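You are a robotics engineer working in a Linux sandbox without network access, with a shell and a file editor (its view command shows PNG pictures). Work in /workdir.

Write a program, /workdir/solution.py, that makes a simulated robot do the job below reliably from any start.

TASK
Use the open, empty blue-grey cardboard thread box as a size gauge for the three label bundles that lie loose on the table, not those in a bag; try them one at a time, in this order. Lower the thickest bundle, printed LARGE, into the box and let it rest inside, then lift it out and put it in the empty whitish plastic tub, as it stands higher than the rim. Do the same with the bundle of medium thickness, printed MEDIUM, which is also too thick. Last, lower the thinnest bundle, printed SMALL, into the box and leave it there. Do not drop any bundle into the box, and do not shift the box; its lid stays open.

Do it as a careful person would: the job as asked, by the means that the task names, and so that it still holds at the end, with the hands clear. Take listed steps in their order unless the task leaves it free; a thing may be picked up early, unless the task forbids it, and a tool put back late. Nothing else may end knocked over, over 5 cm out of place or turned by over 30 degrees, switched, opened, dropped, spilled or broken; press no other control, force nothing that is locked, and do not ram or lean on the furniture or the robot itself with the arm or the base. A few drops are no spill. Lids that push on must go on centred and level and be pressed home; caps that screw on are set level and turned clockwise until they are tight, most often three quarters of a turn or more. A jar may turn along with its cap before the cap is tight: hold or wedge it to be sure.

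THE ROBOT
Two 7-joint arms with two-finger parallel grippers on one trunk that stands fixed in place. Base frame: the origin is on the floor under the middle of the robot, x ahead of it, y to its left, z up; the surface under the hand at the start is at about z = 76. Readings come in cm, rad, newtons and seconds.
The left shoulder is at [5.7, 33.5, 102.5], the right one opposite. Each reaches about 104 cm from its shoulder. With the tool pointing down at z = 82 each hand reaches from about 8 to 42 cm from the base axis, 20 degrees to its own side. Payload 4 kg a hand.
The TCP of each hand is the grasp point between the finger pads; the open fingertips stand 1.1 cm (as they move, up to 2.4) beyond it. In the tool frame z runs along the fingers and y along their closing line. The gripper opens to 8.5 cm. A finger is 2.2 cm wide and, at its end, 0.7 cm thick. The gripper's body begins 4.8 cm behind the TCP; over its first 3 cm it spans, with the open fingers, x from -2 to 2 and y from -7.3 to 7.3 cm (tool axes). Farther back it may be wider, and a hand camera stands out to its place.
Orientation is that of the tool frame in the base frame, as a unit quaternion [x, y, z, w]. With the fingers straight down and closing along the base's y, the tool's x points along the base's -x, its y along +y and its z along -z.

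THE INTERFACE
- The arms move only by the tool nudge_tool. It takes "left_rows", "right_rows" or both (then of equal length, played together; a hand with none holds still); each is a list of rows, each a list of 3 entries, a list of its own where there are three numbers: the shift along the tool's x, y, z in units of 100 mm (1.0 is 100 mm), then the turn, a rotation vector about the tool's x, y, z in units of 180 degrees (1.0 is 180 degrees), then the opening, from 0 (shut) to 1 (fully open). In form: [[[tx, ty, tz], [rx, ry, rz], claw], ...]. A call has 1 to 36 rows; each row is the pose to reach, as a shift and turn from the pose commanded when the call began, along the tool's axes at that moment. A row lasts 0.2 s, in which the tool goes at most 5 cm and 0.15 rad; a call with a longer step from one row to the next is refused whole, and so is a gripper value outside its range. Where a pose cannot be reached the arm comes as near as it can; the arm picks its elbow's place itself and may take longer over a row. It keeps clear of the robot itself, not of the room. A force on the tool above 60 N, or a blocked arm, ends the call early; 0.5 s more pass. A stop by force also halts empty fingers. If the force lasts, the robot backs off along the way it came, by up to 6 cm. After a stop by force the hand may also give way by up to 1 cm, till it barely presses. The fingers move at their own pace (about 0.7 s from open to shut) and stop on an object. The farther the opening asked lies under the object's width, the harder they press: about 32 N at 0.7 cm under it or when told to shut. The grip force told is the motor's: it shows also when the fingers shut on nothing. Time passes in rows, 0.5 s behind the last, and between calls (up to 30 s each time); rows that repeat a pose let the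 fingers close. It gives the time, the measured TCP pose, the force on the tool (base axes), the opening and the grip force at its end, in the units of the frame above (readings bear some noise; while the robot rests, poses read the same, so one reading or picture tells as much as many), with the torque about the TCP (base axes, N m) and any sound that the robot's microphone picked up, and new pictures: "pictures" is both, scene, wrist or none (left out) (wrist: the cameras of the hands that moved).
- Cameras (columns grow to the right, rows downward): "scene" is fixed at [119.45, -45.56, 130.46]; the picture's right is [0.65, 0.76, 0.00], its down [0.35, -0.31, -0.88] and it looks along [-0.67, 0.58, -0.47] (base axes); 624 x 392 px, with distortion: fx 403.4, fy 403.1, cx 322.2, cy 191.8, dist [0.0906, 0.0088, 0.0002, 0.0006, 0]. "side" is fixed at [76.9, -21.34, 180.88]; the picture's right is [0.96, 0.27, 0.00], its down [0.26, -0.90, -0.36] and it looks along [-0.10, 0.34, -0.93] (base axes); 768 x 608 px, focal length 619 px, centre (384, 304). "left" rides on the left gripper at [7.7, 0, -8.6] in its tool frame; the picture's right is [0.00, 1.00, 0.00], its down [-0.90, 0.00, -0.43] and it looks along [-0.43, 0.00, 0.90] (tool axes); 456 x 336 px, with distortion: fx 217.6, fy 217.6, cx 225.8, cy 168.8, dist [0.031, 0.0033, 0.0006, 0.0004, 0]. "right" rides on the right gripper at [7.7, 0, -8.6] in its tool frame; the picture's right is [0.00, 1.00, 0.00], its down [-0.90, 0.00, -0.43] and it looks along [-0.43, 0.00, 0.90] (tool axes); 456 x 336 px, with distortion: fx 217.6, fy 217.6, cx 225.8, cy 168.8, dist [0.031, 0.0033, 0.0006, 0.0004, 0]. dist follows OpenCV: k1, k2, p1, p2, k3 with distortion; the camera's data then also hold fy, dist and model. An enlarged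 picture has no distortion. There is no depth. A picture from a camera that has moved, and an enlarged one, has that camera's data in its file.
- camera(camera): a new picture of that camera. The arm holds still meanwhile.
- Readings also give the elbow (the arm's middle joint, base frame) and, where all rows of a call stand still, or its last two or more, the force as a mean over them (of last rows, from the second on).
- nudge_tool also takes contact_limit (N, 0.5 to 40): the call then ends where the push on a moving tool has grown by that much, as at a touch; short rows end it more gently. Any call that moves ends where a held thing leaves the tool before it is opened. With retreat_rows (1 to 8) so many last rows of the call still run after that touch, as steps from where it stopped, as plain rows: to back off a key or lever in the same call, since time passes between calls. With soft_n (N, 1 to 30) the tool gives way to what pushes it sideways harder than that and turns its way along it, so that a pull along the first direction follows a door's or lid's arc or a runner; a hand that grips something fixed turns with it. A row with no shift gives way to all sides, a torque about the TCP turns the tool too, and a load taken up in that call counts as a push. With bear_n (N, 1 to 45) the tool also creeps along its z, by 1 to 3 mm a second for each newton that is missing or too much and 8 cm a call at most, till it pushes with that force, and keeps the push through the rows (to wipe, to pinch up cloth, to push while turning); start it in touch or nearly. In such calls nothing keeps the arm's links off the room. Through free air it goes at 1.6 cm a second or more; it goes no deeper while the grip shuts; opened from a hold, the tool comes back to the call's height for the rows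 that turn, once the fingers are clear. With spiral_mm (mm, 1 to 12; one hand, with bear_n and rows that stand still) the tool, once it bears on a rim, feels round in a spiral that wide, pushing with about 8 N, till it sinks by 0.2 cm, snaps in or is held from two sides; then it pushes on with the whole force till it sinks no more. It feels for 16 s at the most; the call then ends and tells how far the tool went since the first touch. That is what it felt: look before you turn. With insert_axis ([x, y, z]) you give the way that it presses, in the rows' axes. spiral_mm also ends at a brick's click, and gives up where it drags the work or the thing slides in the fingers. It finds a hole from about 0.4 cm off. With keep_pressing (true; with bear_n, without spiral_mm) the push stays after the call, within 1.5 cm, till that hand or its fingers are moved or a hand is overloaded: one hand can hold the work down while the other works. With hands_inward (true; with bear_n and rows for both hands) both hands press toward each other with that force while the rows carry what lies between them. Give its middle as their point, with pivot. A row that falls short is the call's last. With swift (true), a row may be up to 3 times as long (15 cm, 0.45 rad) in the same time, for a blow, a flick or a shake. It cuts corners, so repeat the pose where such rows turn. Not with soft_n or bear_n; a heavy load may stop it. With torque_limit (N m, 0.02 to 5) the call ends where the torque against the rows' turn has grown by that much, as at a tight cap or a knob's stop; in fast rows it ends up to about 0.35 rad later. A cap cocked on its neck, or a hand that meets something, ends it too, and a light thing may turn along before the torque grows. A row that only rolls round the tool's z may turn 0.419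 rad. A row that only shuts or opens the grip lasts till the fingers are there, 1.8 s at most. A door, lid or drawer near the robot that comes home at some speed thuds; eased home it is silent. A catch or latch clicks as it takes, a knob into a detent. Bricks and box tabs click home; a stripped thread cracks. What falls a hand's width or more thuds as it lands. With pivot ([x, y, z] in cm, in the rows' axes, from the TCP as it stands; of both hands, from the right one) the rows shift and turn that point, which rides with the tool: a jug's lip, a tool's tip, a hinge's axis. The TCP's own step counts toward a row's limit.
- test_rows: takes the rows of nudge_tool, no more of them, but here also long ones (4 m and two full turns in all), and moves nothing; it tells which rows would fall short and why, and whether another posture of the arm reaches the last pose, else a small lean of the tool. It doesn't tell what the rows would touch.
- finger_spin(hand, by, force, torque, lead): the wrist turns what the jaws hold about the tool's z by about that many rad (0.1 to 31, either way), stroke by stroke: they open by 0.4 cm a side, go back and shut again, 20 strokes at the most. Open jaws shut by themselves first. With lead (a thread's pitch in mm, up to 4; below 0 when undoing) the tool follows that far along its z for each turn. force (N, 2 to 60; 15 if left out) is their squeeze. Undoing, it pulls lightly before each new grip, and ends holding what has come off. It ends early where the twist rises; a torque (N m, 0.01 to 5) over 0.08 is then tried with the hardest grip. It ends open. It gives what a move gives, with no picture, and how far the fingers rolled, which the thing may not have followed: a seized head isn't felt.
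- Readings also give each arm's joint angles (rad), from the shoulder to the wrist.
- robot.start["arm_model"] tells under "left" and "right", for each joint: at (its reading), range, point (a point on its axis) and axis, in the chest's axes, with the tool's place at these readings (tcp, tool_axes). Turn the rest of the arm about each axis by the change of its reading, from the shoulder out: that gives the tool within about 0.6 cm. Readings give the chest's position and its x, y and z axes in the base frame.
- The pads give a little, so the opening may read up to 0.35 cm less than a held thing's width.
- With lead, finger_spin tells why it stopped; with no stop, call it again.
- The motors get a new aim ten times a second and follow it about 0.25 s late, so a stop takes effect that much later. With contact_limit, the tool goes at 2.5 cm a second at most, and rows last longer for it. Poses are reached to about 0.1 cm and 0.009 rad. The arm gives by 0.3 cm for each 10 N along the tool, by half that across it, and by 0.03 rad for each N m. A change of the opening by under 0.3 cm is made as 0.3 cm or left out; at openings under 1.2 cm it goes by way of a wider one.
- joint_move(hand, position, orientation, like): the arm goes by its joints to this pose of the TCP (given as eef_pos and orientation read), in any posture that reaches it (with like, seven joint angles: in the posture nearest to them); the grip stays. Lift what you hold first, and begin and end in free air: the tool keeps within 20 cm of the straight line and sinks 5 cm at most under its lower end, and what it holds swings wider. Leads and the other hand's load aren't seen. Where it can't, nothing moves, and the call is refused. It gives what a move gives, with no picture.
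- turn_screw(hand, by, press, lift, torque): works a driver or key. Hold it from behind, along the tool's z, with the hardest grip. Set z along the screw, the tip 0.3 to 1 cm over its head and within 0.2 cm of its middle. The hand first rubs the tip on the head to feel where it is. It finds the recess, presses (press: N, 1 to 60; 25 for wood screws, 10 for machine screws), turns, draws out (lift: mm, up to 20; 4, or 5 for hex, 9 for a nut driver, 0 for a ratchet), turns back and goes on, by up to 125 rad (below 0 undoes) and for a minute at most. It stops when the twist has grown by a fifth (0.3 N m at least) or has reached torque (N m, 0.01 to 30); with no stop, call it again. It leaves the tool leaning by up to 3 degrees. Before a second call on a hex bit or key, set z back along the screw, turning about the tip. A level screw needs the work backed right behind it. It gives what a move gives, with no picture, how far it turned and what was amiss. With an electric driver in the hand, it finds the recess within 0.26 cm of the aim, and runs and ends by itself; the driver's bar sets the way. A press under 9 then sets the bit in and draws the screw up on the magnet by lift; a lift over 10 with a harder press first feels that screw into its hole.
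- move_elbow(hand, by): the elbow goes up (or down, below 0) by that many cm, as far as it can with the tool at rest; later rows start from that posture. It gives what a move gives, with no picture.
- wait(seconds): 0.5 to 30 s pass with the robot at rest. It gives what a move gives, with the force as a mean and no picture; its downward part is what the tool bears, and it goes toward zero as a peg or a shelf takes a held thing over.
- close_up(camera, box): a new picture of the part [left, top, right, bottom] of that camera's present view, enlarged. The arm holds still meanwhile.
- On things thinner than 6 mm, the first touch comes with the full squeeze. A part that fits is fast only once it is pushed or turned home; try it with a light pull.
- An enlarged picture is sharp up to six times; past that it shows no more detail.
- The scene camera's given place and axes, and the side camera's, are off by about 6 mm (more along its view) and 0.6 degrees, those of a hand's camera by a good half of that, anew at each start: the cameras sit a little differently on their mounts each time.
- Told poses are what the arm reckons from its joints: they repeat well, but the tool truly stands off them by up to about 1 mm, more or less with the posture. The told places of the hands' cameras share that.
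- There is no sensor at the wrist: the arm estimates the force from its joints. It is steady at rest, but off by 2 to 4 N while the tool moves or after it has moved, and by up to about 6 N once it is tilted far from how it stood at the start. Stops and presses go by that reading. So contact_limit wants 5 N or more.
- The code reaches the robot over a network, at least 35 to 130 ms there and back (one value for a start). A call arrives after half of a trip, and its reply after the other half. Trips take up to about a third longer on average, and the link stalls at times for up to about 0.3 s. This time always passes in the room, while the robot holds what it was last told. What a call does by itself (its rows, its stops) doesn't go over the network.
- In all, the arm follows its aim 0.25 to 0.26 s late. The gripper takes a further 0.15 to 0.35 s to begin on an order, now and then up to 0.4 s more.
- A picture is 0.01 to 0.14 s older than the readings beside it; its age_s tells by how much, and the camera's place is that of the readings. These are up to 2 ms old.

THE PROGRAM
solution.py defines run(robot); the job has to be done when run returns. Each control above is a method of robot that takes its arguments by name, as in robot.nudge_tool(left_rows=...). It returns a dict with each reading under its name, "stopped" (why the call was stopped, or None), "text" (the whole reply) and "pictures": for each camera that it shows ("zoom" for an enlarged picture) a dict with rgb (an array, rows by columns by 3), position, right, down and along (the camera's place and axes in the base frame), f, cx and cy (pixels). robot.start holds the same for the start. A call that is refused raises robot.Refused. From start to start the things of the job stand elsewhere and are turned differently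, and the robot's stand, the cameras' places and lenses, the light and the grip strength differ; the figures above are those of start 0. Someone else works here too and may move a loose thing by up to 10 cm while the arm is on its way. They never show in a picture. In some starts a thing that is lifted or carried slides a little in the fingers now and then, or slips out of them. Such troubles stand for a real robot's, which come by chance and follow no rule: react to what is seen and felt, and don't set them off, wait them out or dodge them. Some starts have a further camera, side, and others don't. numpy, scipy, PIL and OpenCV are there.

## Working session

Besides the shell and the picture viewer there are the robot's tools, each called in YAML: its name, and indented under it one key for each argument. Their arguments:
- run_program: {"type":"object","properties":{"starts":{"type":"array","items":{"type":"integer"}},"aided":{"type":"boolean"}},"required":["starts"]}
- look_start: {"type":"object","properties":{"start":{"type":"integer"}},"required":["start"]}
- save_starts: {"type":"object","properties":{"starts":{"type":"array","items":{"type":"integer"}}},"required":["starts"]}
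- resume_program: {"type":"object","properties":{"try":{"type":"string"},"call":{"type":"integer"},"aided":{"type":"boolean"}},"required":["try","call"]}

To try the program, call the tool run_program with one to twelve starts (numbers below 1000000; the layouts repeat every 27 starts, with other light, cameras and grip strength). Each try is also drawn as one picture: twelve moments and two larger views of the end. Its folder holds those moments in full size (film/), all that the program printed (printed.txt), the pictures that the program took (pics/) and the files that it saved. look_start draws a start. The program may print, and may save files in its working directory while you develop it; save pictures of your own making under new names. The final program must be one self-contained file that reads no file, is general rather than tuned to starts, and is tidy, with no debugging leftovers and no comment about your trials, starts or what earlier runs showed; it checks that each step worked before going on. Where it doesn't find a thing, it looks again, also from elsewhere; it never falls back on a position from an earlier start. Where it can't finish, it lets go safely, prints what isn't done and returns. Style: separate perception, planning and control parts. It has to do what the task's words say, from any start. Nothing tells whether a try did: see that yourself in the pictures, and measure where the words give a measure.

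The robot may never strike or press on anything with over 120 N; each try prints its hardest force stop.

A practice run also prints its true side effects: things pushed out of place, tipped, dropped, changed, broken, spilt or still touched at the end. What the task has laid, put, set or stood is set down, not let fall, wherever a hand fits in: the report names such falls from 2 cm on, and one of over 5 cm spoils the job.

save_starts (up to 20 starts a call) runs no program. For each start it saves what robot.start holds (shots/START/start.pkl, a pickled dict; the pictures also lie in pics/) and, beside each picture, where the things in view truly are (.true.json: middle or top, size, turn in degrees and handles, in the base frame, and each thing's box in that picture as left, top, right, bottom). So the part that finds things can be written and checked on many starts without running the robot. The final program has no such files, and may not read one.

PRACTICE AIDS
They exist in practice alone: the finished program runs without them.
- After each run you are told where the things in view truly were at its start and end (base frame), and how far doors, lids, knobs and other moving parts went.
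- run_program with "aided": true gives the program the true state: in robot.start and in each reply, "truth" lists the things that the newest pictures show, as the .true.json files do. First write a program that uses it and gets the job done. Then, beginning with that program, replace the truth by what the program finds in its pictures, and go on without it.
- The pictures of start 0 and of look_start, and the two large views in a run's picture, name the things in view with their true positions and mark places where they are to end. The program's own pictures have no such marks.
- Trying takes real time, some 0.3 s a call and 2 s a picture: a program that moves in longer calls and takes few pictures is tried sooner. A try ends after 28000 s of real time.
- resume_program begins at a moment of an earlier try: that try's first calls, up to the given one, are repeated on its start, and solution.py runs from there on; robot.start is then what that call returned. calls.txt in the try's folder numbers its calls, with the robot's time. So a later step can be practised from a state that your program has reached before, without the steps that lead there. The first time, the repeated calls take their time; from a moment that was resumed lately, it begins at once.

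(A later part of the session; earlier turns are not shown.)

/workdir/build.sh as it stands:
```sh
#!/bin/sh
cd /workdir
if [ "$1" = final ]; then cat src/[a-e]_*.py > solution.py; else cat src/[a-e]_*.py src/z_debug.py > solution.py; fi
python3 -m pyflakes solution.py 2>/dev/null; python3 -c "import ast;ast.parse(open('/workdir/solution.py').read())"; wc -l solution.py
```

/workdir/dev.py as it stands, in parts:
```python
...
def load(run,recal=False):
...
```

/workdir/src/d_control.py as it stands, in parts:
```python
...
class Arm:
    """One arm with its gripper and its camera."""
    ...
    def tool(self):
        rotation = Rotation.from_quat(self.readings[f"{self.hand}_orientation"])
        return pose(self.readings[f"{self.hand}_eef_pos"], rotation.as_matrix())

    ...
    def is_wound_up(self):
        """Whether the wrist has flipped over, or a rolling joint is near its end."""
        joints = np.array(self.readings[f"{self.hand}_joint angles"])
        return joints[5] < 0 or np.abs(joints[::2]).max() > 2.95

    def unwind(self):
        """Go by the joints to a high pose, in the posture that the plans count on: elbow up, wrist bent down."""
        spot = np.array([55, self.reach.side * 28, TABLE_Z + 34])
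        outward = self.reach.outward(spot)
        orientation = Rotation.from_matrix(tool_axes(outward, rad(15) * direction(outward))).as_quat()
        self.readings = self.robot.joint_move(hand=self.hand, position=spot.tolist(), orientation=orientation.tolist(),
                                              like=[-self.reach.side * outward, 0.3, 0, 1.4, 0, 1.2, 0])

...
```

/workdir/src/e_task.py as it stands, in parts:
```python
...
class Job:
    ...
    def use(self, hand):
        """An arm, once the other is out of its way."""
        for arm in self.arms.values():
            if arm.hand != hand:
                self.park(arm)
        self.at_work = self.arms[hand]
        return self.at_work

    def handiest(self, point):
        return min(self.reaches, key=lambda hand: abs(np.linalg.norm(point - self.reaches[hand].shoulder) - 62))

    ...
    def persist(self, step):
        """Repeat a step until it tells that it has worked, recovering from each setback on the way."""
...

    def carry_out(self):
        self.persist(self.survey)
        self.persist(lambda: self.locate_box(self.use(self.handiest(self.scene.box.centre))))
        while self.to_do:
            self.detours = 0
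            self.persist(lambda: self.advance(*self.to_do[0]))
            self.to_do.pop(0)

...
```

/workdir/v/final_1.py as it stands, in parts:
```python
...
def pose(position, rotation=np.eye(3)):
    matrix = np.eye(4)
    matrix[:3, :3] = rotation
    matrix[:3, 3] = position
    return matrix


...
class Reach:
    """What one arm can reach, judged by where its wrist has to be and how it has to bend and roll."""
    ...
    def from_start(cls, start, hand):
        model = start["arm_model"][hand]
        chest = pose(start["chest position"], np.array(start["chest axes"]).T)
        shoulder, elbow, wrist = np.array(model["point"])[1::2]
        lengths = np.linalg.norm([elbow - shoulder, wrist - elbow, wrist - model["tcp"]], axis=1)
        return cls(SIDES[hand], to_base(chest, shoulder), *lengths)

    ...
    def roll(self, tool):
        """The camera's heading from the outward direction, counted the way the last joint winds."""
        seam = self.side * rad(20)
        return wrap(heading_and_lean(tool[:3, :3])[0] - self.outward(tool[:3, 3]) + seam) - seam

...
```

```bash
cd /workdir && cat > /tmp/js.py <<'E'
import pickle, numpy as np, sys, glob
sys.path.insert(0,'/workdir')
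import importlib.util
sp=importlib.util.spec_from_file_location('s','/workdir/v/final_1.py'); s=importlib.util.module_from_spec(sp); sys.modules['s']=s; sp.loader.exec_module(s)
for n in sorted(int(p.split('/')[1]) for p in glob.glob('shots/*/start.pkl')):
    st=pickle.load(open(f'shots/{n}/start.pkl','rb'))
    o=[]
    for h in ('left','right'):
        r=s.Reach.from_start(st,h)
        t=s.pose(st[h+'_eef_pos'], s.Rotation.from_quat(st[h+'_orientation']).as_matrix())
        o.append(f"{np.round(st[h+'_eef_pos']).astype(int).tolist()} roll {np.degrees(r.roll(t)):.0f} J {np.round(st[h+'_joint angles'],1).tolist()}")
    print(n,*o)
print(st['arm_model']['left']['range'])
E
python3 /tmp/js.py
```

```text
0 [42, 20, 111] roll -159 J [-0.5, 0.4, -1.2, 1.5, 0.3, 1.5, 2.4] [42, -19, 114] roll 158 J [-0.2, 0.2, -0.7, 1.3, 0.2, 1.6, 2.6]
1 [44, 14, 109] roll -153 J [-0.0, 0.3, -0.7, 1.4, 0.2, 1.5, 2.5] [40, -22, 110] roll 162 J [-0.6, 0.3, -1.3, 1.5, 0.3, 1.5, 2.5]
2 [35, 13, 116] roll -145 J [0.6, 0.1, -0.0, 1.4, 0.0, 1.7, 2.6] [41, -21, 110] roll 161 J [-0.6, 0.3, -1.2, 1.5, 0.3, 1.5, 2.5]
3 [34, 16, 119] roll -148 J [0.5, 0.0, 0.0, 1.4, -0.0, 1.7, 2.6] [36, -12, 118] roll 144 J [0.6, 0.1, -0.0, 1.3, 0.0, 1.7, 2.5]
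4 [44, 13, 114] roll -152 J [0.1, 0.3, -0.5, 1.2, 0.2, 1.6, 2.5] [34, -16, 119] roll 148 J [0.5, 0.0, 0.0, 1.4, 0.0, 1.7, 2.6]
5 [45, 9, 111] roll -148 J [0.3, 0.4, -0.4, 1.2, 0.1, 1.6, 2.5] [38, -25, 117] roll 166 J [-0.9, 0.3, -1.5, 1.4, 0.3, 1.7, 2.5]
6 [36, 12, 115] roll -144 J [0.2, 0.1, -0.4, 1.4, 0.1, 1.6, 2.5] [42, -19, 111] roll 158 J [-0.4, 0.3, -1.1, 1.4, 0.3, 1.6, 2.5]
7 [34, 15, 117] roll -147 J [0.2, 0.1, -0.4, 1.4, 0.0, 1.7, 2.6] [42, -20, 114] roll 159 J [-0.4, 0.3, -1.0, 1.4, 0.2, 1.6, 2.6]
8 [43, 17, 115] roll -155 J [-0.0, 0.3, -0.6, 1.3, 0.2, 1.6, 2.6] [40, -22, 113] roll 162 J [-0.6, 0.3, -1.2, 1.5, 0.3, 1.6, 2.6]
9 [44, 15, 114] roll -154 J [-0.0, 0.3, -0.7, 1.3, 0.2, 1.6, 2.5] [36, -12, 119] roll 144 J [0.6, 0.1, -0.1, 1.2, 0.0, 1.8, 2.5]
10 [42, 18, 112] roll -157 J [-0.2, 0.3, -0.9, 1.4, 0.2, 1.6, 2.5] [44, -14, 110] roll 153 J [0.0, 0.3, -0.6, 1.4, 0.2, 1.5, 2.5]
11 [43, 17, 112] roll -156 J [-0.0, 0.3, -0.6, 1.4, 0.1, 1.6, 2.6] [41, -20, 114] roll 159 J [-0.4, 0.3, -1.0, 1.4, 0.2, 1.6, 2.6]
12 [41, 20, 112] roll -159 J [-0.2, 0.2, -0.7, 1.4, 0.1, 1.6, 2.7] [35, -13, 119] roll 145 J [0.6, 0.1, -0.0, 1.3, 0.0, 1.8, 2.5]
13 [41, 21, 114] roll -161 J [-0.6, 0.4, -1.4, 1.4, 0.4, 1.7, 2.4] [44, -15, 109] roll 153 J [-0.0, 0.3, -0.7, 1.4, 0.2, 1.5, 2.5]
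14 [43, 16, 114] roll -155 J [0.0, 0.3, -0.6, 1.3, 0.1, 1.6, 2.6] [42, -19, 116] roll 158 J [-0.2, 0.2, -0.8, 1.3, 0.2, 1.7, 2.6]
15 [35, 13, 117] roll -145 J [0.6, 0.1, -0.0, 1.4, 0.0, 1.7, 2.5] [36, -11, 115] roll 143 J [0.6, 0.1, -0.0, 1.4, 0.0, 1.6, 2.5]
16 [43, 16, 114] roll -155 J [-0.0, 0.3, -0.7, 1.3, 0.2, 1.6, 2.5] [42, -20, 111] roll 159 J [-0.4, 0.3, -1.1, 1.5, 0.3, 1.5, 2.5]
17 [42, 19, 114] roll -158 J [0.1, 0.2, -0.4, 1.4, 0.1, 1.6, 2.7] [34, -15, 119] roll 147 J [0.5, 0.1, -0.0, 1.4, 0.0, 1.7, 2.6]
18 [42, 19, 110] roll -158 J [-0.1, 0.2, -0.5, 1.5, 0.1, 1.5, 2.7] [44, -15, 111] roll 153 J [0.0, 0.3, -0.6, 1.4, 0.2, 1.5, 2.5]
19 [38, 26, 117] roll -166 J [0.1, 0.0, -0.2, 1.4, 0.0, 1.7, 2.9] [44, -14, 113] roll 153 J [0.1, 0.3, -0.6, 1.3, 0.2, 1.6, 2.5]
20 [45, 11, 113] roll -150 J [0.3, 0.3, -0.4, 1.2, 0.1, 1.6, 2.5] [43, -17, 110] roll 155 J [-0.1, 0.3, -0.8, 1.4, 0.2, 1.5, 2.5]
21 [42, 19, 113] roll -158 J [-0.4, 0.3, -1.1, 1.4, 0.3, 1.6, 2.5] [35, -13, 118] roll 144 J [0.6, 0.1, 0.0, 1.3, -0.0, 1.7, 2.5]
22 [44, 13, 112] roll -152 J [0.1, 0.3, -0.5, 1.3, 0.1, 1.6, 2.5] [42, -19, 114] roll 158 J [-0.3, 0.3, -0.9, 1.3, 0.2, 1.6, 2.6]
23 [42, 18, 115] roll -157 J [-0.0, 0.2, -0.6, 1.3, 0.1, 1.6, 2.6] [46, -30, 109] roll 174 J [-0.8, 0.5, -1.4, 1.4, 0.5, 1.6, 2.5]
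24 [43, 16, 113] roll -155 J [-0.0, 0.3, -0.6, 1.3, 0.2, 1.6, 2.6] [43, -16, 114] roll 155 J [-0.0, 0.3, -0.6, 1.3, 0.2, 1.6, 2.6]
25 [36, 11, 117] roll -143 J [0.5, 0.1, -0.2, 1.3, 0.0, 1.7, 2.5] [40, -23, 112] roll 164 J [-0.8, 0.4, -1.5, 1.5, 0.4, 1.6, 2.4]
26 [45, 31, 111] roll -176 J [-0.5, 0.2, -0.7, 1.4, 0.2, 1.5, 2.9] [44, -12, 107] roll 150 J [0.1, 0.4, -0.5, 1.4, 0.2, 1.4, 2.5]
27 [43, 17, 113] roll -156 J [0.1, 0.2, -0.5, 1.3, 0.1, 1.6, 2.6] [44, -14, 112] roll 152 J [0.1, 0.3, -0.6, 1.3, 0.2, 1.6, 2.5]
28 [44, 14, 107] roll -153 J [-0.0, 0.3, -0.7, 1.4, 0.2, 1.4, 2.5] [35, -15, 118] roll 147 J [0.6, 0.1, -0.0, 1.4, 0.0, 1.7, 2.6]
29 [44, 12, 113] roll -151 J [0.2, 0.3, -0.5, 1.2, 0.2, 1.6, 2.5] [39, -24, 118] roll 165 J [-0.6, 0.2, -1.0, 1.3, 0.1, 1.7, 2.7]
30 [35, 13, 120] roll -145 J [0.5, 0.1, -0.1, 1.3, 0.0, 1.8, 2.5] [34, -15, 118] roll 147 J [0.6, 0.1, -0.0, 1.4, 0.0, 1.7, 2.6]
31 [42, 20, 114] roll -159 J [-0.2, 0.2, -0.7, 1.4, 0.1, 1.6, 2.6] [40, -22, 109] roll 162 J [-0.7, 0.4, -1.4, 1.6, 0.4, 1.5, 2.4]
32 [45, 11, 112] roll -150 J [0.3, 0.3, -0.4, 1.2, 0.1, 1.6, 2.5] [41, -22, 115] roll 161 J [-0.5, 0.3, -1.2, 1.4, 0.3, 1.7, 2.6]
33 [36, 12, 119] roll -144 J [0.6, 0.1, -0.0, 1.2, 0.0, 1.8, 2.5] [35, -14, 118] roll 146 J [0.5, 0.1, -0.1, 1.3, 0.0, 1.7, 2.6]
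34 [36, 10, 117] roll -142 J [0.5, 0.2, -0.2, 1.3, 0.0, 1.7, 2.5] [39, -24, 115] roll 165 J [-0.8, 0.3, -1.5, 1.4, 0.3, 1.7, 2.5]
35 [36, 12, 120] roll -144 J [0.5, 0.1, -0.2, 1.2, 0.0, 1.8, 2.5] [40, -23, 113] roll 163 J [-0.8, 0.4, -1.5, 1.5, 0.4, 1.6, 2.4]
36 [43, 17, 110] roll -155 J [-0.2, 0.3, -0.8, 1.4, 0.2, 1.5, 2.5] [42, -19, 115] roll 157 J [-0.2, 0.3, -0.8, 1.3, 0.2, 1.7, 2.6]
37 [40, 23, 112] roll -163 J [-0.3, 0.1, -0.7, 1.5, 0.1, 1.5, 2.8] [44, -14, 114] roll 152 J [0.1, 0.3, -0.5, 1.2, 0.2, 1.6, 2.5]
38 [41, 20, 111] roll -160 J [-0.6, 0.4, -1.4, 1.5, 0.4, 1.6, 2.4] [42, -19, 116] roll 158 J [-0.1, 0.2, -0.6, 1.3, 0.1, 1.7, 2.7]
39 [36, 10, 114] roll -142 J [0.7, 0.2, 0.0, 1.4, 0.0, 1.6, 2.5] [34, -15, 117] roll 147 J [0.6, 0.1, -0.0, 1.4, 0.0, 1.7, 2.6]
50 [44, 12, 113] roll -151 J [0.2, 0.3, -0.4, 1.2, 0.1, 1.6, 2.5] [40, -23, 113] roll 164 J [-0.8, 0.4, -1.5, 1.5, 0.4, 1.6, 2.4]
51 [44, 14, 110] roll -153 J [0.0, 0.3, -0.6, 1.4, 0.2, 1.5, 2.5] [40, -22, 118] roll 162 J [-0.4, 0.2, -0.9, 1.3, 0.1, 1.7, 2.7]
52 [44, 12, 110] roll -150 J [0.2, 0.3, -0.4, 1.3, 0.1, 1.5, 2.5] [42, -19, 112] roll 158 J [-0.3, 0.3, -0.9, 1.4, 0.2, 1.5, 2.6]
53 [38, 26, 114] roll -169 J [2.2, -0.6, 1.2, 1.6, 0.6, 1.8, 2.2] [43, -16, 110] roll 154 J [-0.1, 0.3, -0.7, 1.4, 0.2, 1.5, 2.5]
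54 [41, 22, 113] roll -161 J [0.1, 0.1, -0.3, 1.4, 0.0, 1.6, 2.8] [36, -11, 114] roll 142 J [0.6, 0.1, -0.0, 1.4, 0.0, 1.6, 2.5]
55 [36, 11, 115] roll -143 J [0.5, 0.1, -0.1, 1.4, 0.0, 1.6, 2.5] [33, -19, 119] roll 151 J [0.5, -0.0, -0.0, 1.4, 0.0, 1.7, 2.7]
56 [36, 12, 118] roll -144 J [0.6, 0.1, -0.0, 1.3, 0.0, 1.7, 2.5] [39, -24, 113] roll 164 J [-0.8, 0.4, -1.5, 1.5, 0.4, 1.7, 2.4]
57 [36, 13, 119] roll -144 J [0.6, 0.1, -0.0, 1.3, 0.0, 1.8, 2.5] [40, -23, 115] roll 162 J [-0.6, 0.3, -1.2, 1.4, 0.2, 1.6, 2.6]
58 [35, 14, 118] roll -145 J [0.5, 0.1, -0.0, 1.3, 0.0, 1.7, 2.6] [35, -13, 117] roll 145 J [0.5, 0.1, -0.1, 1.4, 0.0, 1.7, 2.5]
59 [45, 11, 111] roll -149 J [0.2, 0.4, -0.5, 1.3, 0.2, 1.6, 2.5] [38, -25, 111] roll 167 J [2.2, -0.6, 1.3, 1.6, 0.5, 1.7, 2.2]
60 [43, 16, 110] roll -155 J [0.1, 0.3, -0.5, 1.4, 0.1, 1.5, 2.6] [35, -14, 117] roll 146 J [0.6, 0.1, -0.0, 1.4, 0.0, 1.7, 2.6]
61 [36, 10, 118] roll -142 J [0.6, 0.2, -0.0, 1.2, 0.0, 1.7, 2.5] [33, -19, 119] roll 151 J [0.4, -0.0, -0.1, 1.4, 0.0, 1.8, 2.7]
62 [43, 17, 113] roll -156 J [0.1, 0.2, -0.4, 1.3, 0.1, 1.6, 2.6] [39, -24, 114] roll 165 J [-0.8, 0.4, -1.6, 1.5, 0.4, 1.7, 2.4]
63 [43, 16, 115] roll -155 J [0.0, 0.3, -0.6, 1.3, 0.1, 1.6, 2.6] [42, -20, 111] roll 159 J [-0.5, 0.4, -1.3, 1.5, 0.4, 1.6, 2.4]
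64 [35, 14, 115] roll -146 J [0.2, 0.1, -0.5, 1.4, 0.1, 1.6, 2.5] [35, -13, 118] roll 144 J [0.6, 0.1, -0.0, 1.3, 0.0, 1.7, 2.5]
65 [34, 17, 117] roll -149 J [0.3, 0.0, -0.2, 1.4, 0.0, 1.7, 2.6] [41, -21, 112] roll 161 J [-0.6, 0.3, -1.2, 1.5, 0.3, 1.6, 2.5]
66 [36, 11, 115] roll -143 J [0.5, 0.1, -0.1, 1.4, 0.0, 1.6, 2.5] [35, -13, 118] roll 144 J [0.6, 0.1, -0.0, 1.3, 0.0, 1.7, 2.5]
67 [42, 19, 110] roll -158 J [-0.5, 0.4, -1.2, 1.5, 0.4, 1.6, 2.4] [41, -21, 117] roll 160 J [-0.3, 0.2, -0.9, 1.3, 0.2, 1.7, 2.6]
68 [35, 13, 117] roll -145 J [0.6, 0.1, -0.0, 1.4, 0.0, 1.7, 2.5] [35, -13, 117] roll 145 J [0.6, 0.1, 0.0, 1.4, -0.0, 1.7, 2.6]
69 [43, 17, 114] roll -156 J [0.1, 0.2, -0.4, 1.3, 0.1, 1.6, 2.6] [34, -15, 116] roll 147 J [0.2, 0.1, -0.4, 1.4, 0.0, 1.7, 2.6]
[[-3.05433, 3.05433], [-2.19911, 2.19911], [-3.05433, 3.05433], [0.03491, 2.53073], [-3.05433, 3.05433], [-2.04204, 2.04204], [-3.05433, 3.05433]]
```

```bash
cd /workdir; cat > solution.py <<'E'
from PIL import Image
def run(robot):
    s = robot.start
    for k in ("stopped", "left_eef_pos", "left_orientation", "left_joint angles", "left_wrist_force", "left_moment", "left_elbow", "right_eef_pos", "right_elbow"):
        print(k, s.get(k))
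    print(s["text"][:700])
    for c in ("scene", "side"):
        Image.fromarray(robot.camera(camera=c)["pictures"][c]["rgb"]).save(f"probe_{c}.png")
E
```

```text
(no output)
```

resume_program:
  try: "017_start53"
  call: 2

```text
start 53: the program ran to its end; ended at 15 s after 2 calls; force stops 0; side effects: none; picture: runs/019_start53/film.png
truly, at the start (base frame, cm): bundle of 200 LARGE labels middle [58.0, 16.6, 77.6], turned 59.0 degrees; top thread box middle [76.6, -14.8, 82.4], turned -89.0 degrees; spare tub middle [83.8, 28.7, 81.9], turned -177.0 degrees; bundle of 150 MEDIUM labels middle [49.4, 18.1, 77.2], turned -128.0 degrees; bundle of 100 SMALL labels middle [33.4, 13.4, 76.8], turned 62.0 degrees; ribbon end of the tied rolls middle [32.5, -26.1, 83.7], its own corners [[37.2, -22.5, 82.7], [27.2, -24.4, 80.8], [26.7, -23.9, 84.2], [37.2, -22.5, 86.2]], 53% lying open; tied label rolls middle [31.7, -21.3, 81.6], turned -90.0 degrees; care label middle [47.5, -22.7, 79.5], its own corners [[50.3, -20.9, 79.4], [47.1, -19.4, 79.4], [44.7, -24.4, 79.6], [47.9, -25.9, 79.7]], 100% lying open; size label middle [47.7, -19.8, 78.7], its own corners [[50.7, -21.1, 78.9], [50.1, -17.6, 78.4], [44.7, -18.7, 78.1], [45.3, -22.0, 78.8]], 100% lying open; size label middle [44.8, -18.8, 78.3], its own corners [[46.2, -15.7, 78.3], [42.8, -16.4, 77.2], [43.5, -21.8, 78.6], [46.8, -21.1, 79.4]], 100% lying open; size label middle [44.4, -17.3, 78.1], its own corners [[41.5, -16.0, 77.1], [42.0, -19.5, 77.6], [47.3, -18.5, 79.0], [46.8, -15.1, 78.6]], 100% lying open; care label middle [45.6, -14.6, 78.1], its own corners [[42.7, -16.1, 77.5], [45.5, -17.9, 78.4], [48.5, -13.2, 78.6], [45.7, -11.3, 77.8]], 100% lying open; care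 label middle [44.9, -21.4, 78.5], its own corners [[42.2, -23.0, 77.5], [44.8, -24.7, 78.8], [47.7, -19.9, 79.4], [44.9, -18.2, 78.0]], 100% lying open; size label middle [46.8, -13.9, 78.2], its own corners [[43.9, -12.5, 77.3], [44.3, -16.0, 77.8], [49.7, -15.3, 79.0], [49.3, -11.8, 78.7]], 100% lying open; care label middle [44.9, -15.5, 77.9], its own corners [[44.2, -12.3, 77.5], [41.9, -14.8, 76.8], [45.6, -18.7, 78.4], [47.9, -16.2, 79.0]], 100% lying open; brand label middle [50.6, -18.9, 78.8], its own corners [[47.9, -17.0, 78.4], [47.7, -20.4, 79.2], [53.3, -20.8, 79.0], [53.5, -17.4, 78.4]], 100% lying open
truly, at the end (base frame, cm): bundle of 200 LARGE labels middle [58.0, 16.6, 77.6], turned 59.0 degrees; top thread box middle [76.6, -14.8, 82.4], turned -89.0 degrees; spare tub middle [83.8, 28.7, 81.9], turned -177.0 degrees; bundle of 150 MEDIUM labels middle [49.4, 18.1, 77.2], turned -128.0 degrees; bundle of 100 SMALL labels middle [33.4, 13.4, 76.8], turned 62.0 degrees; care label middle [47.2, -13.4, 78.0], its own corners [[50.2, -12.2, 78.5], [47.5, -10.1, 77.8], [44.1, -14.5, 77.6], [46.8, -16.6, 78.3]], 100% lying open; size label middle [46.8, -13.9, 78.2], its own corners [[43.9, -12.5, 77.3], [44.3, -16.0, 77.8], [49.7, -15.3, 79.0], [49.3, -11.8, 78.7]], 100% lying open; care label middle [45.6, -14.6, 78.1], its own corners [[42.7, -16.1, 77.5], [45.5, -17.9, 78.4], [48.5, -13.2, 78.6], [45.7, -11.3, 77.8]], 100% lying open; care label middle [46.5, -11.9, 76.9], its own corners [[47.7, -14.8, 78.0], [49.7, -12.2, 76.8], [45.2, -8.9, 76.1], [43.2, -11.6, 77.0]], 100% lying open; care label middle [44.6, -13.7, 77.4], its own corners [[47.6, -12.6, 78.1], [45.1, -10.4, 77.3], [41.5, -14.8, 76.7], [44.1, -17.0, 77.5]], 100% lying open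; care label middle [44.9, -15.5, 77.9], its own corners [[44.2, -12.3, 77.5], [41.9, -14.8, 76.8], [45.6, -18.7, 78.4], [47.9, -16.2, 79.0]], 100% lying open; brand label middle [50.5, -14.8, 77.6], its own corners [[51.8, -17.8, 77.6], [53.7, -14.9, 77.1], [49.1, -11.7, 77.7], [47.2, -14.6, 78.1]], 100% lying open; size label middle [44.4, -17.3, 78.1], its own corners [[41.5, -16.0, 77.1], [42.0, -19.5, 77.6], [47.3, -18.5, 79.0], [46.8, -15.1, 78.6]], 100% lying open; care label middle [51.0, -18.1, 78.3], its own corners [[52.5, -15.1, 78.1], [49.0, -15.4, 78.1], [49.5, -20.9, 79.0], [53.0, -20.7, 78.3]], 100% lying open; brand label middle [50.6, -18.9, 78.8], its own corners [[47.9, -17.0, 78.4], [47.7, -20.4, 79.2], [53.3, -20.8, 79.0], [53.5, -17.4, 78.4]], 100% lying open; bagged bundle of 100 care labels middle [48.0, -15.8, 76.8], turned -104.0 degrees
stopped stopped in row 16 (left hand): the arm was blocked; the commanded pose is now the measured one
left_eef_pos [47.41, -2.52, 104.54]
left_orientation [-0.432, 0.896, -0.104, -0.018]
left_joint angles [3.079, -0.841, 1.649, 1.326, 0.838, 1.464, 0.97]
left_wrist_force [-0.5, 1.0, 0.2]
left_moment [-0.13, 0.05, -0.14]
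left_elbow [36.89, 33.69, 131.0]
right_eef_pos [41.96, -41.97, 112.01]
right_elbow [11.2, -35.79, 144.2]
time_s: 14.8
left_eef_pos: [47.41, -2.52, 104.54]
left_orientation: [-0.432, 0.896, -0.104, -0.018]
left_wrist_force: [-0.5, 1.0, 0.2]
left_moment: [-0.13, 0.05, -0.14]
left_finger_gap: 8.51
left_finger_force: 0.0
left_joint angles: [3.079, -0.841, 1.649, 1.326, 0.838, 1.464, 0.97]
left_elbow: [36.89, 33.69, 131.0]
right_eef_pos: [41.96, -41.97, 112.01]
right_orientation: [0.918, 0.396, 0.001, -0.002]
right_wrist_force: [0.4, 0.3, 0.8]
right_moment: [-0.01, 0.07, -0.15]
right_finger_gap: 8.51
right_finger_force: 0.1
right_joint angles: [-0.4, 0.141, -0.176, 1.47, 0.021, 1.532, 1.038]
right_elbow: [11.2, -35.79, 144.2]
left joints allow a turn about the tool's z of: [0.0, 0.0]
chest position:
```

```bash
cd /workdir && ./build.sh final && cmp solution.py v/final_1.py; python3 - <<'E'
import re,glob,numpy as np
J=[]
for f in glob.glob('runs/01[45]_start*/trace.txt'):
    for l in open(f):
        m=re.search(r' J (\[[^\]]*\])',l)
        if m: J.append(eval(m.group(1)))
J=np.array(J); print(len(J)); print(J.min(0)); print(np.percentile(J,[1,99],axis=0)); print(J.max(0))
E
grep -n "is_wound_up\|def unwind\|unwind()" src/*.py; ls runs/019_start53
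```

```text
1520 solution.py
2821
[-1.  -0.1 -1.   0.3 -1.1  0.3 -1.9]
[[-0.4  -0.1  -0.8   0.3  -0.4   0.5  -1.7 ]
 [ 1.1   1.3   0.5   2.18  0.7   1.7   2.  ]]
[1.2 1.3 0.7 2.3 0.8 1.8 2.1]
src/d_control.py:58:    def is_wound_up(self):
src/d_control.py:63:    def unwind(self):
src/e_task.py:265:        if arm.is_wound_up:
src/e_task.py:267:            arm.unwind()
calls.txt
film
film.png
pics
printed.txt
probe_scene.png
probe_side.png
solution.py
```

View /workdir/runs/019_start53/probe_side.png

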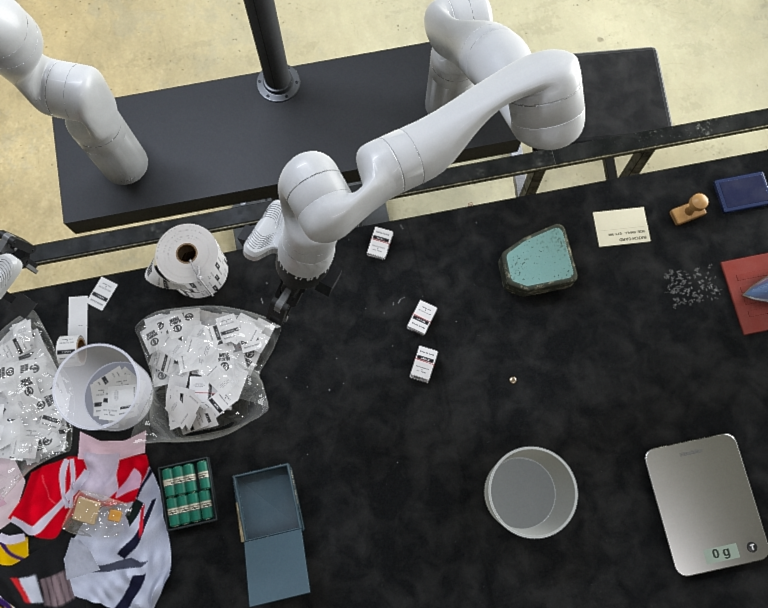

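```bash
cd /workdir && python3 - <<'E'
def sub(path, old, new):
    s = open(path).read(); assert s.count(old) == 1, (path, old, s.count(old)); open(path, "w").write(s.replace(old, new))
sub("src/d_control.py",
'''        """Whether the wrist has flipped over, or a rolling joint is near its end."""
        joints = np.array(self.readings[f"{self.hand}_joint angles"])
        return joints[5] < 0 or np.abs(joints[::2]).max() > 2.95
''',
'''        """Whether the shoulder or the wrist has flipped over, or a rolling joint is wound too far or the wrong way."""
        joints = np.array(self.readings[f"{self.hand}_joint angles"])
        flipped = joints[1] < -0.3 or joints[5] < 0
        wrong_way = abs(joints[6] + self.reach.side * self.reach.roll(self.tool)) > np.pi
        return flipped or wrong_way or np.any(np.abs(joints[::2]) > [1.8, 1.8, 1.8, 2.95])
''')
sub("src/e_task.py",
'''    def handiest(self, point):
''',
'''    def straighten_arms(self):
        """Bring each arm into the posture that the plans count on."""
        for arm in self.arms.values():
            if arm.is_wound_up:
                self.use(arm.hand).unwind()
        return True

    def handiest(self, point):
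''')
sub("src/e_task.py",
'''    def carry_out(self):
        self.persist(self.survey)
''',
'''    def carry_out(self):
        self.persist(self.straighten_arms)
        self.persist(self.survey)
''')
E
./build.sh final; diff v/final_1.py solution.py; awk 'length>120' solution.py
python3 - <<'E'
import pickle, glob, sys, types
sys.path.insert(0,'/workdir')
import solution as s
for n in sorted(int(p.split('/')[-2]) for p in glob.glob('/workdir/shots/*/start.pkl')):
    st=pickle.load(open(f'/workdir/shots/{n}/start.pkl','rb'))
    r=types.SimpleNamespace(start=st)
    w=[h for h in s.SIDES if s.Arm(r,h).is_wound_up]
    if w: print(n,w)
E
```

```text
1530 solution.py
1080c1080
<         """Whether the wrist has flipped over, or a rolling joint is near its end."""
---
>         """Whether the shoulder or the wrist has flipped over, or a rolling joint is wound too far or the wrong way."""
1082c1082,1084
<         return joints[5] < 0 or np.abs(joints[::2]).max() > 2.95
---
>         flipped = joints[1] < -0.3 or joints[5] < 0
>         wrong_way = abs(joints[6] + self.reach.side * self.reach.roll(self.tool)) > np.pi
>         return flipped or wrong_way or np.any(np.abs(joints[::2]) > [1.8, 1.8, 1.8, 2.95])
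1211a1214,1220
>     def straighten_arms(self):
>         """Bring each arm into the posture that the plans count on."""
>         for arm in self.arms.values():
>             if arm.is_wound_up:
>                 self.use(arm.hand).unwind()
>         return True
> 
1496a1506
>         self.persist(self.straighten_arms)
53 ['left']
59 ['right']
```

save_starts:
  starts: [70,71,72,73,74,75,76,77,78,79,80,81,82,83,84,85,86,87,88,89]

```text
shots/70: start.pkl, pics/000_scene.true.json, pics/000_right.true.json, pics/000_left.true.json, pics/000_side.true.json
shots/71: start.pkl, pics/000_scene.true.json, pics/000_right.true.json, pics/000_left.true.json, pics/000_side.true.json
shots/72: start.pkl, pics/000_scene.true.json, pics/000_right.true.json, pics/000_left.true.json, pics/000_side.true.json
shots/73: start.pkl, pics/000_scene.true.json, pics/000_right.true.json, pics/000_left.true.json, pics/000_side.true.json
shots/74: start.pkl, pics/000_scene.true.json, pics/000_right.true.json, pics/000_left.true.json, pics/000_side.true.json
shots/75: start.pkl, pics/000_scene.true.json, pics/000_right.true.json, pics/000_left.true.json, pics/000_side.true.json
shots/76: start.pkl, pics/000_scene.true.json, pics/000_right.true.json, pics/000_left.true.json, pics/000_side.true.json
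shots/77: start.pkl, pics/000_scene.true.json, pics/000_right.true.json, pics/000_left.true.json, pics/000_side.true.json
shots/78: start.pkl, pics/000_scene.true.json, pics/000_right.true.json, pics/000_left.true.json, pics/000_side.true.json
shots/79: start.pkl, pics/000_scene.true.json, pics/000_right.true.json, pics/000_left.true.json, pics/000_side.true.json
shots/80: start.pkl, pics/000_scene.true.json, pics/000_right.true.json, pics/000_left.true.json, pics/000_side.true.json
shots/81: start.pkl, pics/000_scene.true.json, pics/000_right.true.json, pics/000_left.true.json, pics/000_side.true.json
shots/82: start.pkl, pics/000_scene.true.json, pics/000_right.true.json, pics/000_left.true.json, pics/000_side.true.json
shots/83: start.pkl, pics/000_scene.true.json, pics/000_right.true.json, pics/000_left.true.json, pics/000_side.true.json
shots/84: start.pkl, pics/000_scene.true.json, pics/000_right.true.json, pics/000_left.true.json, pics/000_side.true.json
shots/85: start.pkl, pics/000_scene.true.json, pics/000_right.true.json, pics/000_left.true.json, pics/000_side.true.json
shots/86: start.pkl, pics/000_scene.true.json, pics/000_right.true.json, pics/000_left.true.json, pics/000_side.true.json
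shots/87: start.pkl, pics/000_scene.true.json, pics/000_right.true.json, pics/000_left.true.json, pics/000_side.true.json
shots/88: start.pkl, pics/000_scene.true.json, pics/000_right.true.json, pics/000_left.true.json, pics/000_side.true.json
shots/89: start.pkl, pics/000_scene.true.json, pics/000_right.true.json, pics/000_left.true.json, pics/000_side.true.json
```

save_starts:
  starts: [90,91,92,93,94,95,96,97,98,99,100,101,102,103,104,105,106,107,108,109]

```text
shots/90: start.pkl, pics/000_scene.true.json, pics/000_right.true.json, pics/000_left.true.json, pics/000_side.true.json
shots/91: start.pkl, pics/000_scene.true.json, pics/000_right.true.json, pics/000_left.true.json, pics/000_side.true.json
shots/92: start.pkl, pics/000_scene.true.json, pics/000_right.true.json, pics/000_left.true.json, pics/000_side.true.json
shots/93: start.pkl, pics/000_scene.true.json, pics/000_right.true.json, pics/000_left.true.json, pics/000_side.true.json
shots/94: start.pkl, pics/000_scene.true.json, pics/000_right.true.json, pics/000_left.true.json, pics/000_side.true.json
shots/95: start.pkl, pics/000_scene.true.json, pics/000_right.true.json, pics/000_left.true.json, pics/000_side.true.json
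shots/96: start.pkl, pics/000_scene.true.json, pics/000_right.true.json, pics/000_left.true.json, pics/000_side.true.json
shots/97: start.pkl, pics/000_scene.true.json, pics/000_right.true.json, pics/000_left.true.json, pics/000_side.true.json
shots/98: start.pkl, pics/000_scene.true.json, pics/000_right.true.json, pics/000_left.true.json, pics/000_side.true.json
shots/99: start.pkl, pics/000_scene.true.json, pics/000_right.true.json, pics/000_left.true.json, pics/000_side.true.json
shots/100: start.pkl, pics/000_scene.true.json, pics/000_right.true.json, pics/000_left.true.json, pics/000_side.true.json
shots/101: start.pkl, pics/000_scene.true.json, pics/000_right.true.json, pics/000_left.true.json, pics/000_side.true.json
shots/102: start.pkl, pics/000_scene.true.json, pics/000_right.true.json, pics/000_left.true.json, pics/000_side.true.json
shots/103: start.pkl, pics/000_scene.true.json, pics/000_right.true.json, pics/000_left.true.json, pics/000_side.true.json
shots/104: start.pkl, pics/000_scene.true.json, pics/000_right.true.json, pics/000_left.true.json, pics/000_side.true.json
shots/105: start.pkl, pics/000_scene.true.json, pics/000_right.true.json, pics/000_left.true.json, pics/000_side.true.json
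shots/106: start.pkl, pics/000_scene.true.json, pics/000_right.true.json, pics/000_left.true.json, pics/000_side.true.json
shots/107: start.pkl, pics/000_scene.true.json, pics/000_right.true.json, pics/000_left.true.json, pics/000_side.true.json
shots/108: start.pkl, pics/000_scene.true.json, pics/000_right.true.json, pics/000_left.true.json, pics/000_side.true.json
shots/109: start.pkl, pics/000_scene.true.json, pics/000_right.true.json, pics/000_left.true.json, pics/000_side.true.json
```

```bash
cd /workdir && cp solution.py v/final_2.py; python3 - <<'E'
import pickle, glob, sys, types, numpy as np
sys.path.insert(0,'/workdir')
import solution as s
P=[]
for n in sorted(int(p.split('/')[-2]) for p in glob.glob('/workdir/shots/*/start.pkl')):
    st=pickle.load(open(f'/workdir/shots/{n}/start.pkl','rb'))
    r=types.SimpleNamespace(start=st)
    for h in s.SIDES:
        a=s.Arm(r,h); j=np.array(st[h+'_joint angles'])
        P.append([*(a.tool[:3,3]*[1,a.reach.side,1]), *j])
        if a.is_wound_up: print(n,n%27,h,np.round(a.tool[:3,3]),np.round(j,2), 'roll %.0f'%np.degrees(a.reach.roll(a.tool)))
P=np.array(P); print(P.min(0).round(2)); print(P.max(0).round(2))
E
```

```text
53 26 left [ 38.  26. 114.] [ 2.19 -0.6   1.17  1.56  0.57  1.81  2.19] roll -169
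59 5 right [ 38. -25. 111.] [ 2.19 -0.55  1.27  1.62  0.53  1.68  2.24] roll 167
73 19 left [ 39.  24. 111.] [ 2.21 -0.35  1.55  1.6   0.35  1.55  2.47] roll -165
82 1 right [ 38. -25. 112.] [ 2.19 -0.54  1.28  1.61  0.52  1.68  2.26] roll 167
85 4 right [ 40. -23. 118.] [ 2.31 -0.33  1.6   1.36  0.34  1.76  2.49] roll 164
103 22 right [ 40. -23. 118.] [ 2.3  -0.33  1.58  1.36  0.34  1.76  2.5 ] roll 164
[ 32.56   7.18 106.92  -0.87  -0.6   -1.59   1.2   -0.     1.43   2.19]
[ 45.64  31.47 119.69   2.31   0.54   1.6    1.62   0.57   1.81   2.93]
```

run_program:
  starts: [59,60,61,62,63,64,65,66,73,82,85,103]

```text
start 59: the program ran to its end; ended at 373 s after 216 calls; force stops 0; side effects: none; picture: runs/022_start59/film.png
truly, at the start (base frame, cm): bundle of 200 LARGE labels middle [70.2, -11.6, 77.6], turned -127.0 degrees; top thread box middle [81.6, -24.8, 82.4], turned -89.0 degrees; spare tub middle [70.3, 9.6, 81.9], turned -89.0 degrees; bundle of 150 MEDIUM labels middle [48.5, -13.4, 77.2], turned -158.0 degrees; bundle of 100 SMALL labels middle [45.2, 13.1, 76.8], turned -43.0 degrees; ribbon end of the tied rolls middle [37.5, -36.1, 83.7], its own corners [[42.2, -32.5, 82.7], [32.2, -34.4, 80.8], [31.7, -33.9, 84.2], [42.2, -32.5, 86.2]], 53% lying open; tied label rolls middle [36.7, -31.3, 81.6], turned -90.0 degrees; care label middle [49.7, -31.3, 78.5], its own corners [[47.1, -33.0, 77.3], [49.7, -34.6, 78.9], [52.2, -29.6, 79.7], [49.7, -28.1, 77.9]], 100% lying open; size label middle [49.2, -28.5, 78.0], its own corners [[50.3, -25.4, 78.0], [47.2, -26.4, 76.6], [48.0, -31.6, 78.3], [51.2, -30.7, 79.6]], 100% lying open; size label middle [48.2, -26.9, 77.4], its own corners [[45.4, -25.9, 76.1], [46.0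, -29.3, 76.7], [51.1, -27.9, 78.7], [50.4, -24.5, 78.1]], 100% lying open; care label middle [52.2, -32.4, 79.6], its own corners [[54.9, -30.4, 79.7], [51.6, -29.2, 79.7], [49.6, -34.4, 79.5], [52.9, -35.7, 79.6]], 100% lying open; care label middle [49.6, -24.3, 77.7], its own corners [[46.8, -25.8, 76.8], [49.6, -27.6, 78.0], [52.4, -22.7, 78.4], [49.5, -21.0, 77.3]], 100% lying open; care label middle [49.0, -25.2, 77.4], its own corners [[48.2, -22.1, 76.7], [46.0, -24.7, 76.1], [49.7, -28.4, 78.1], [51.9, -25.7, 78.9]], 100% lying open; size label middle [50.9, -23.5, 77.9], its own corners [[48.1, -22.2, 76.7], [48.4, -25.7, 77.3], [53.6, -24.9, 79.2], [53.3, -21.4, 78.6]], 100% lying open; size label middle [52.7, -29.8, 78.7], its own corners [[55.7, -31.0, 78.9], [55.1, -27.6, 78.3], [49.7, -28.7, 78.0], [50.3, -32.0, 79.0]], 100% lying open; care label middle [52.5, -29.8, 78.6], its own corners [[51.4, -32.9, 79.0], [54.8, -32.1, 79.1], [53.7, -26.8, 78.0], [50.2, -27.5, 77.9]], 100% lying open
truly, at the end (base frame, cm): bundle of 200 LARGE labels middle [70.6, 9.7, 78.0], turned -58.0 degrees; top thread box middle [81.7, -24.8, 82.4], turned -88.0 degrees; spare tub middle [70.3, 9.6, 81.9], turned -89.0 degrees; bundle of 150 MEDIUM labels middle [71.8, 10.5, 80.8], turned -56.0 degrees; bundle of 100 SMALL labels middle [81.5, -24.7, 82.4], turned -89.0 degrees; ribbon end of the tied rolls middle [37.5, -36.1, 83.7], its own corners [[42.2, -32.5, 82.7], [32.2, -34.4, 80.8], [31.7, -33.9, 84.2], [42.2, -32.5, 86.2]], 53% lying open; tied label rolls middle [36.7, -31.3, 81.6], turned -90.0 degrees; fourth label of the ribbon middle [48.1, -55.7, 80.9], its own corners [[45.9, -53.7, 80.1], [45.5, -57.2, 80.1], [50.3, -57.8, 80.3], [50.7, -54.3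, 80.3]], 99% lying open; care label middle [50.9, -37.8, 78.6], its own corners [[53.9, -37.1, 79.8], [51.4, -34.7, 79.5], [47.9, -38.6, 77.4], [50.5, -41.0, 77.7]], 100% lying open; care label middle [52.2, -32.4, 79.5], its own corners [[54.9, -30.4, 79.6], [51.6, -29.2, 79.7], [49.6, -34.4, 79.5], [52.9, -35.7, 79.7]], 100% lying open; brand label middle [47.9, -41.6, 77.0], its own corners [[44.8, -40.8, 76.3], [46.0, -44.1, 76.0], [51.1, -42.4, 77.8], [49.8, -39.1, 78.0]], 100% lying open; brand label middle [46.3, -36.8, 77.1], its own corners [[43.3, -35.8, 76.2], [44.1, -39.2, 76.6], [49.2, -37.8, 78.4], [48.5, -34.4, 77.8]], 100% lying open; brand label middle [46.7, -40.5, 76.8], its own corners [[48.4, -43.3, 76.8], [49.9, -40.3, 77.7], [45.0, -37.6, 76.6], [43.5, -40.7, 76.1]], 100% lying open; brand label middle [48.1, -37.2, 77.3], its own corners [[48.6, -40.4, 77.0], [50.9, -38.3, 78.6], [47.6, -33.9, 77.4], [45.2, -36.1, 76.2]], 100% lying open; care label middle [49.2, -34.0, 78.1], its own corners [[46.6, -32.2, 77.0], [46.6, -35.7, 76.9], [51.8, -35.7, 79.1], [51.8, -32.2, 79.2]], 100% lying open; label tub middle [57.3, -49.2, 81.9], turned -90.0 degrees
truly, parts that move: top thread box lid turns from 0 (shut) to 150 (open) degrees: 150 at the start, 150 to 150 on the way, 150 at the end; middle thread box lid turns from 0 (shut) to 150 (open) degrees: -0 at the start, -0 to -0 on the way, -0 at the end; bottom thread box lid turns from 0 (shut) to 150 (open) degrees: -0 at the start, -0 to -0 on the way, -0 at the end
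LARGE rests in the box, its top 1.2 cm above the rim
LARGE lies in the tub
MEDIUM rests in the box, its top 0.4 cm above the rim
MEDIUM lies in the tub
SMALL rests in the box, its top 0.5 cm below the rim
Done: LARGE and MEDIUM are in the tub, SMALL is in the box

start 60: the program ran to its end; ended at 451 s after 253 calls; force stops 0; side effects: none; picture: runs/022_start60/film.png
truly, at the start (base frame, cm): bundle of 200 LARGE labels middle [70.7, -7.4, 77.6], turned -26.0 degrees; top thread box middle [76.6, -24.7, 82.4], turned -89.0 degrees; spare tub middle [88.9, 18.0, 81.9], turned -114.0 degrees; bundle of 150 MEDIUM labels middle [35.9, 9.9, 77.2], turned 67.0 degrees; bundle of 100 SMALL labels middle [54.4, 9.0, 76.8], turned 61.0 degrees; concrete weight middle [43.2, 31.1, 78.6], turned -90.0 degrees; tied label rolls middle [31.7, -31.3, 81.6], turned -90.0 degrees; ribbon end of the tied rolls middle [32.5, -36.1, 83.7], its own corners [[37.2, -32.5, 82.7], [27.2, -34.4, 80.8], [26.7, -33.9, 84.2], [37.2, -32.5, 86.2]], 53% lying open; care label middle [45.6, -24.6, 78.1], its own corners [[42.7, -26.1, 77.5], [45.5, -27.9, 78.4], [48.5, -23.2, 78.6], [45.7, -21.3, 77.8]], 100% lying open; size label middle [46.8, -23.9, 78.2], its own corners [[43.9, -22.5, 77.3], [44.3, -26.0, 77.8], [49.7, -25.3, 79.0], [49.3, -21.8, 78.7]], 100% lying open; care label middle [47.2, -23.4, 78.0], its own corners [[50.3, -22.2, 78.5], [47.5, -20.1, 77.8], [44.1, -24.5, 77.6], [46.8, -26.6, 78.3]], 100% lying open; care label middle [44.6, -23.7, 77.4], its own corners [[47.6, -22.6, 78.1], [45.1, -20.4, 77.3], [41.6, -24.8, 76.7], [44.1, -27.0, 77.5]], 100% lying open; care label middle [44.9, -25.5, 77.9], its own corners [[44.2, -22.3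, 77.5], [41.9, -24.8, 76.8], [45.6, -28.7, 78.4], [48.0, -26.2, 79.0]], 100% lying open; size label middle [44.4, -27.3, 78.1], its own corners [[41.5, -26.0, 77.1], [42.0, -29.5, 77.6], [47.3, -28.5, 79.0], [46.8, -25.1, 78.6]], 100% lying open; care label middle [46.5, -21.9, 76.9], its own corners [[47.7, -24.8, 78.0], [49.7, -22.2, 76.8], [45.2, -18.9, 76.1], [43.2, -21.6, 77.0]], 100% lying open; size label middle [44.8, -28.8, 78.3], its own corners [[46.2, -25.7, 78.3], [42.8, -26.4, 77.2], [43.5, -31.8, 78.6], [46.8, -31.1, 79.4]], 100% lying open
truly, at the end (base frame, cm): bundle of 200 LARGE labels middle [91.9, 17.6, 78.0], turned -99.0 degrees; top thread box middle [76.7, -24.7, 82.4], turned -89.0 degrees; spare tub middle [88.9, 18.0, 81.9], turned -114.0 degrees; bundle of 150 MEDIUM labels middle [92.0, 17.5, 80.8], turned -102.0 degrees; bundle of 100 SMALL labels middle [76.7, -24.7, 82.4], turned 92.0 degrees; ribbon end of the tied rolls middle [32.5, -36.1, 83.7], its own corners [[37.2, -32.5, 82.7], [27.2, -34.4, 80.8], [26.7, -33.9, 84.2], [37.2, -32.5, 86.2]], 53% lying open; label tub middle [52.3, -49.2, 81.9], turned -90.0 degrees; care label middle [45.9, -37.8, 78.6], its own corners [[49.0, -37.1, 79.7], [46.5, -34.7, 79.5], [43.0, -38.5, 77.4], [45.4, -40.9, 77.7]], 100% lying open; fourth label of the ribbon middle [43.1, -55.7, 80.9], its own corners [[41.0, -53.7, 80.1], [40.5, -57.2, 80.1], [45.3, -57.8, 80.3], [45.8, -54.3, 80.3]], 99% lying open; tied label rolls middle [31.7, -31.3, 81.6], turned -90.0 degrees; care label middle [47.5, -32.7, 79.5], its own corners [[50.3, -30.9, 79.4], [47.1, -29.4, 79.4], [44.7, -34.4, 79.6], [47.9, -35.9, 79.7]], 100% lying open; care label middle [49.4, -34.1, 79.4], its own corners [[51.0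, -31.2, 79.1], [47.5, -31.3, 79.3], [47.7, -36.9, 79.8], [51.2, -36.8, 79.5]], 100% lying open; size label middle [48.1, -40.1, 78.0], its own corners [[45.0, -41.2, 77.6], [47.8, -43.0, 76.4], [51.2, -39.0, 78.3], [48.5, -37.4, 79.9]], 100% lying open; care label middle [44.3, -34.1, 78.1], its own corners [[41.8, -32.2, 77.1], [41.6, -35.7, 77.0], [46.8, -36.0, 79.1], [47.1, -32.5, 79.2]], 100% lying open; brand label middle [43.3, -41.4, 77.1], its own corners [[40.2, -40.6, 76.3], [41.4, -43.9, 76.1], [46.4, -42.1, 77.9], [45.2, -38.9, 78.2]], 100% lying open; concrete weight middle [43.2, 31.1, 78.6], turned -90.0 degrees
truly, parts that move: middle thread box lid turns from 0 (shut) to 150 (open) degrees: -0 at the start, -0 to -0 on the way, -0 at the end; top thread box lid turns from 0 (shut) to 150 (open) degrees: 150 at the start, 150 to 150 on the way, 150 at the end; bottom thread box lid turns from 0 (shut) to 150 (open) degrees: -0 at the start, -0 to -0 on the way, -0 at the end
LARGE rests in the box, its top 1.1 cm above the rim
LARGE lies in the tub
MEDIUM rests in the box, its top 0.3 cm above the rim
MEDIUM lies in the tub
SMALL rests in the box, its top 0.5 cm below the rim
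Done: LARGE and MEDIUM are in the tub, SMALL is in the box

start 61: the program ran to its end; ended at 439 s after 250 calls; force stops 0; side effects: none; picture: runs/022_start61/film.png
truly, at the start (base frame, cm): bundle of 200 LARGE labels middle [45.5, 11.3, 77.6], turned 16.0 degrees; top thread box middle [81.6, -24.8, 82.4], turned -89.0 degrees; spare tub middle [91.2, 11.5, 81.9], turned -132.0 degrees; bundle of 150 MEDIUM labels middle [56.0, 4.3, 77.2], turned -174.0 degrees; bundle of 100 SMALL labels middle [51.7, -11.2, 76.8], turned 6.0 degrees; ribbon end of the tied rolls middle [37.5, -36.1, 83.7], its own corners [[42.2, -32.5, 82.7], [32.2, -34.4, 80.8], [31.7, -33.9, 84.2], [42.2, -32.5, 86.2]], 53% lying open; tied label rolls middle [36.7, -31.3, 81.6], turned -90.0 degrees
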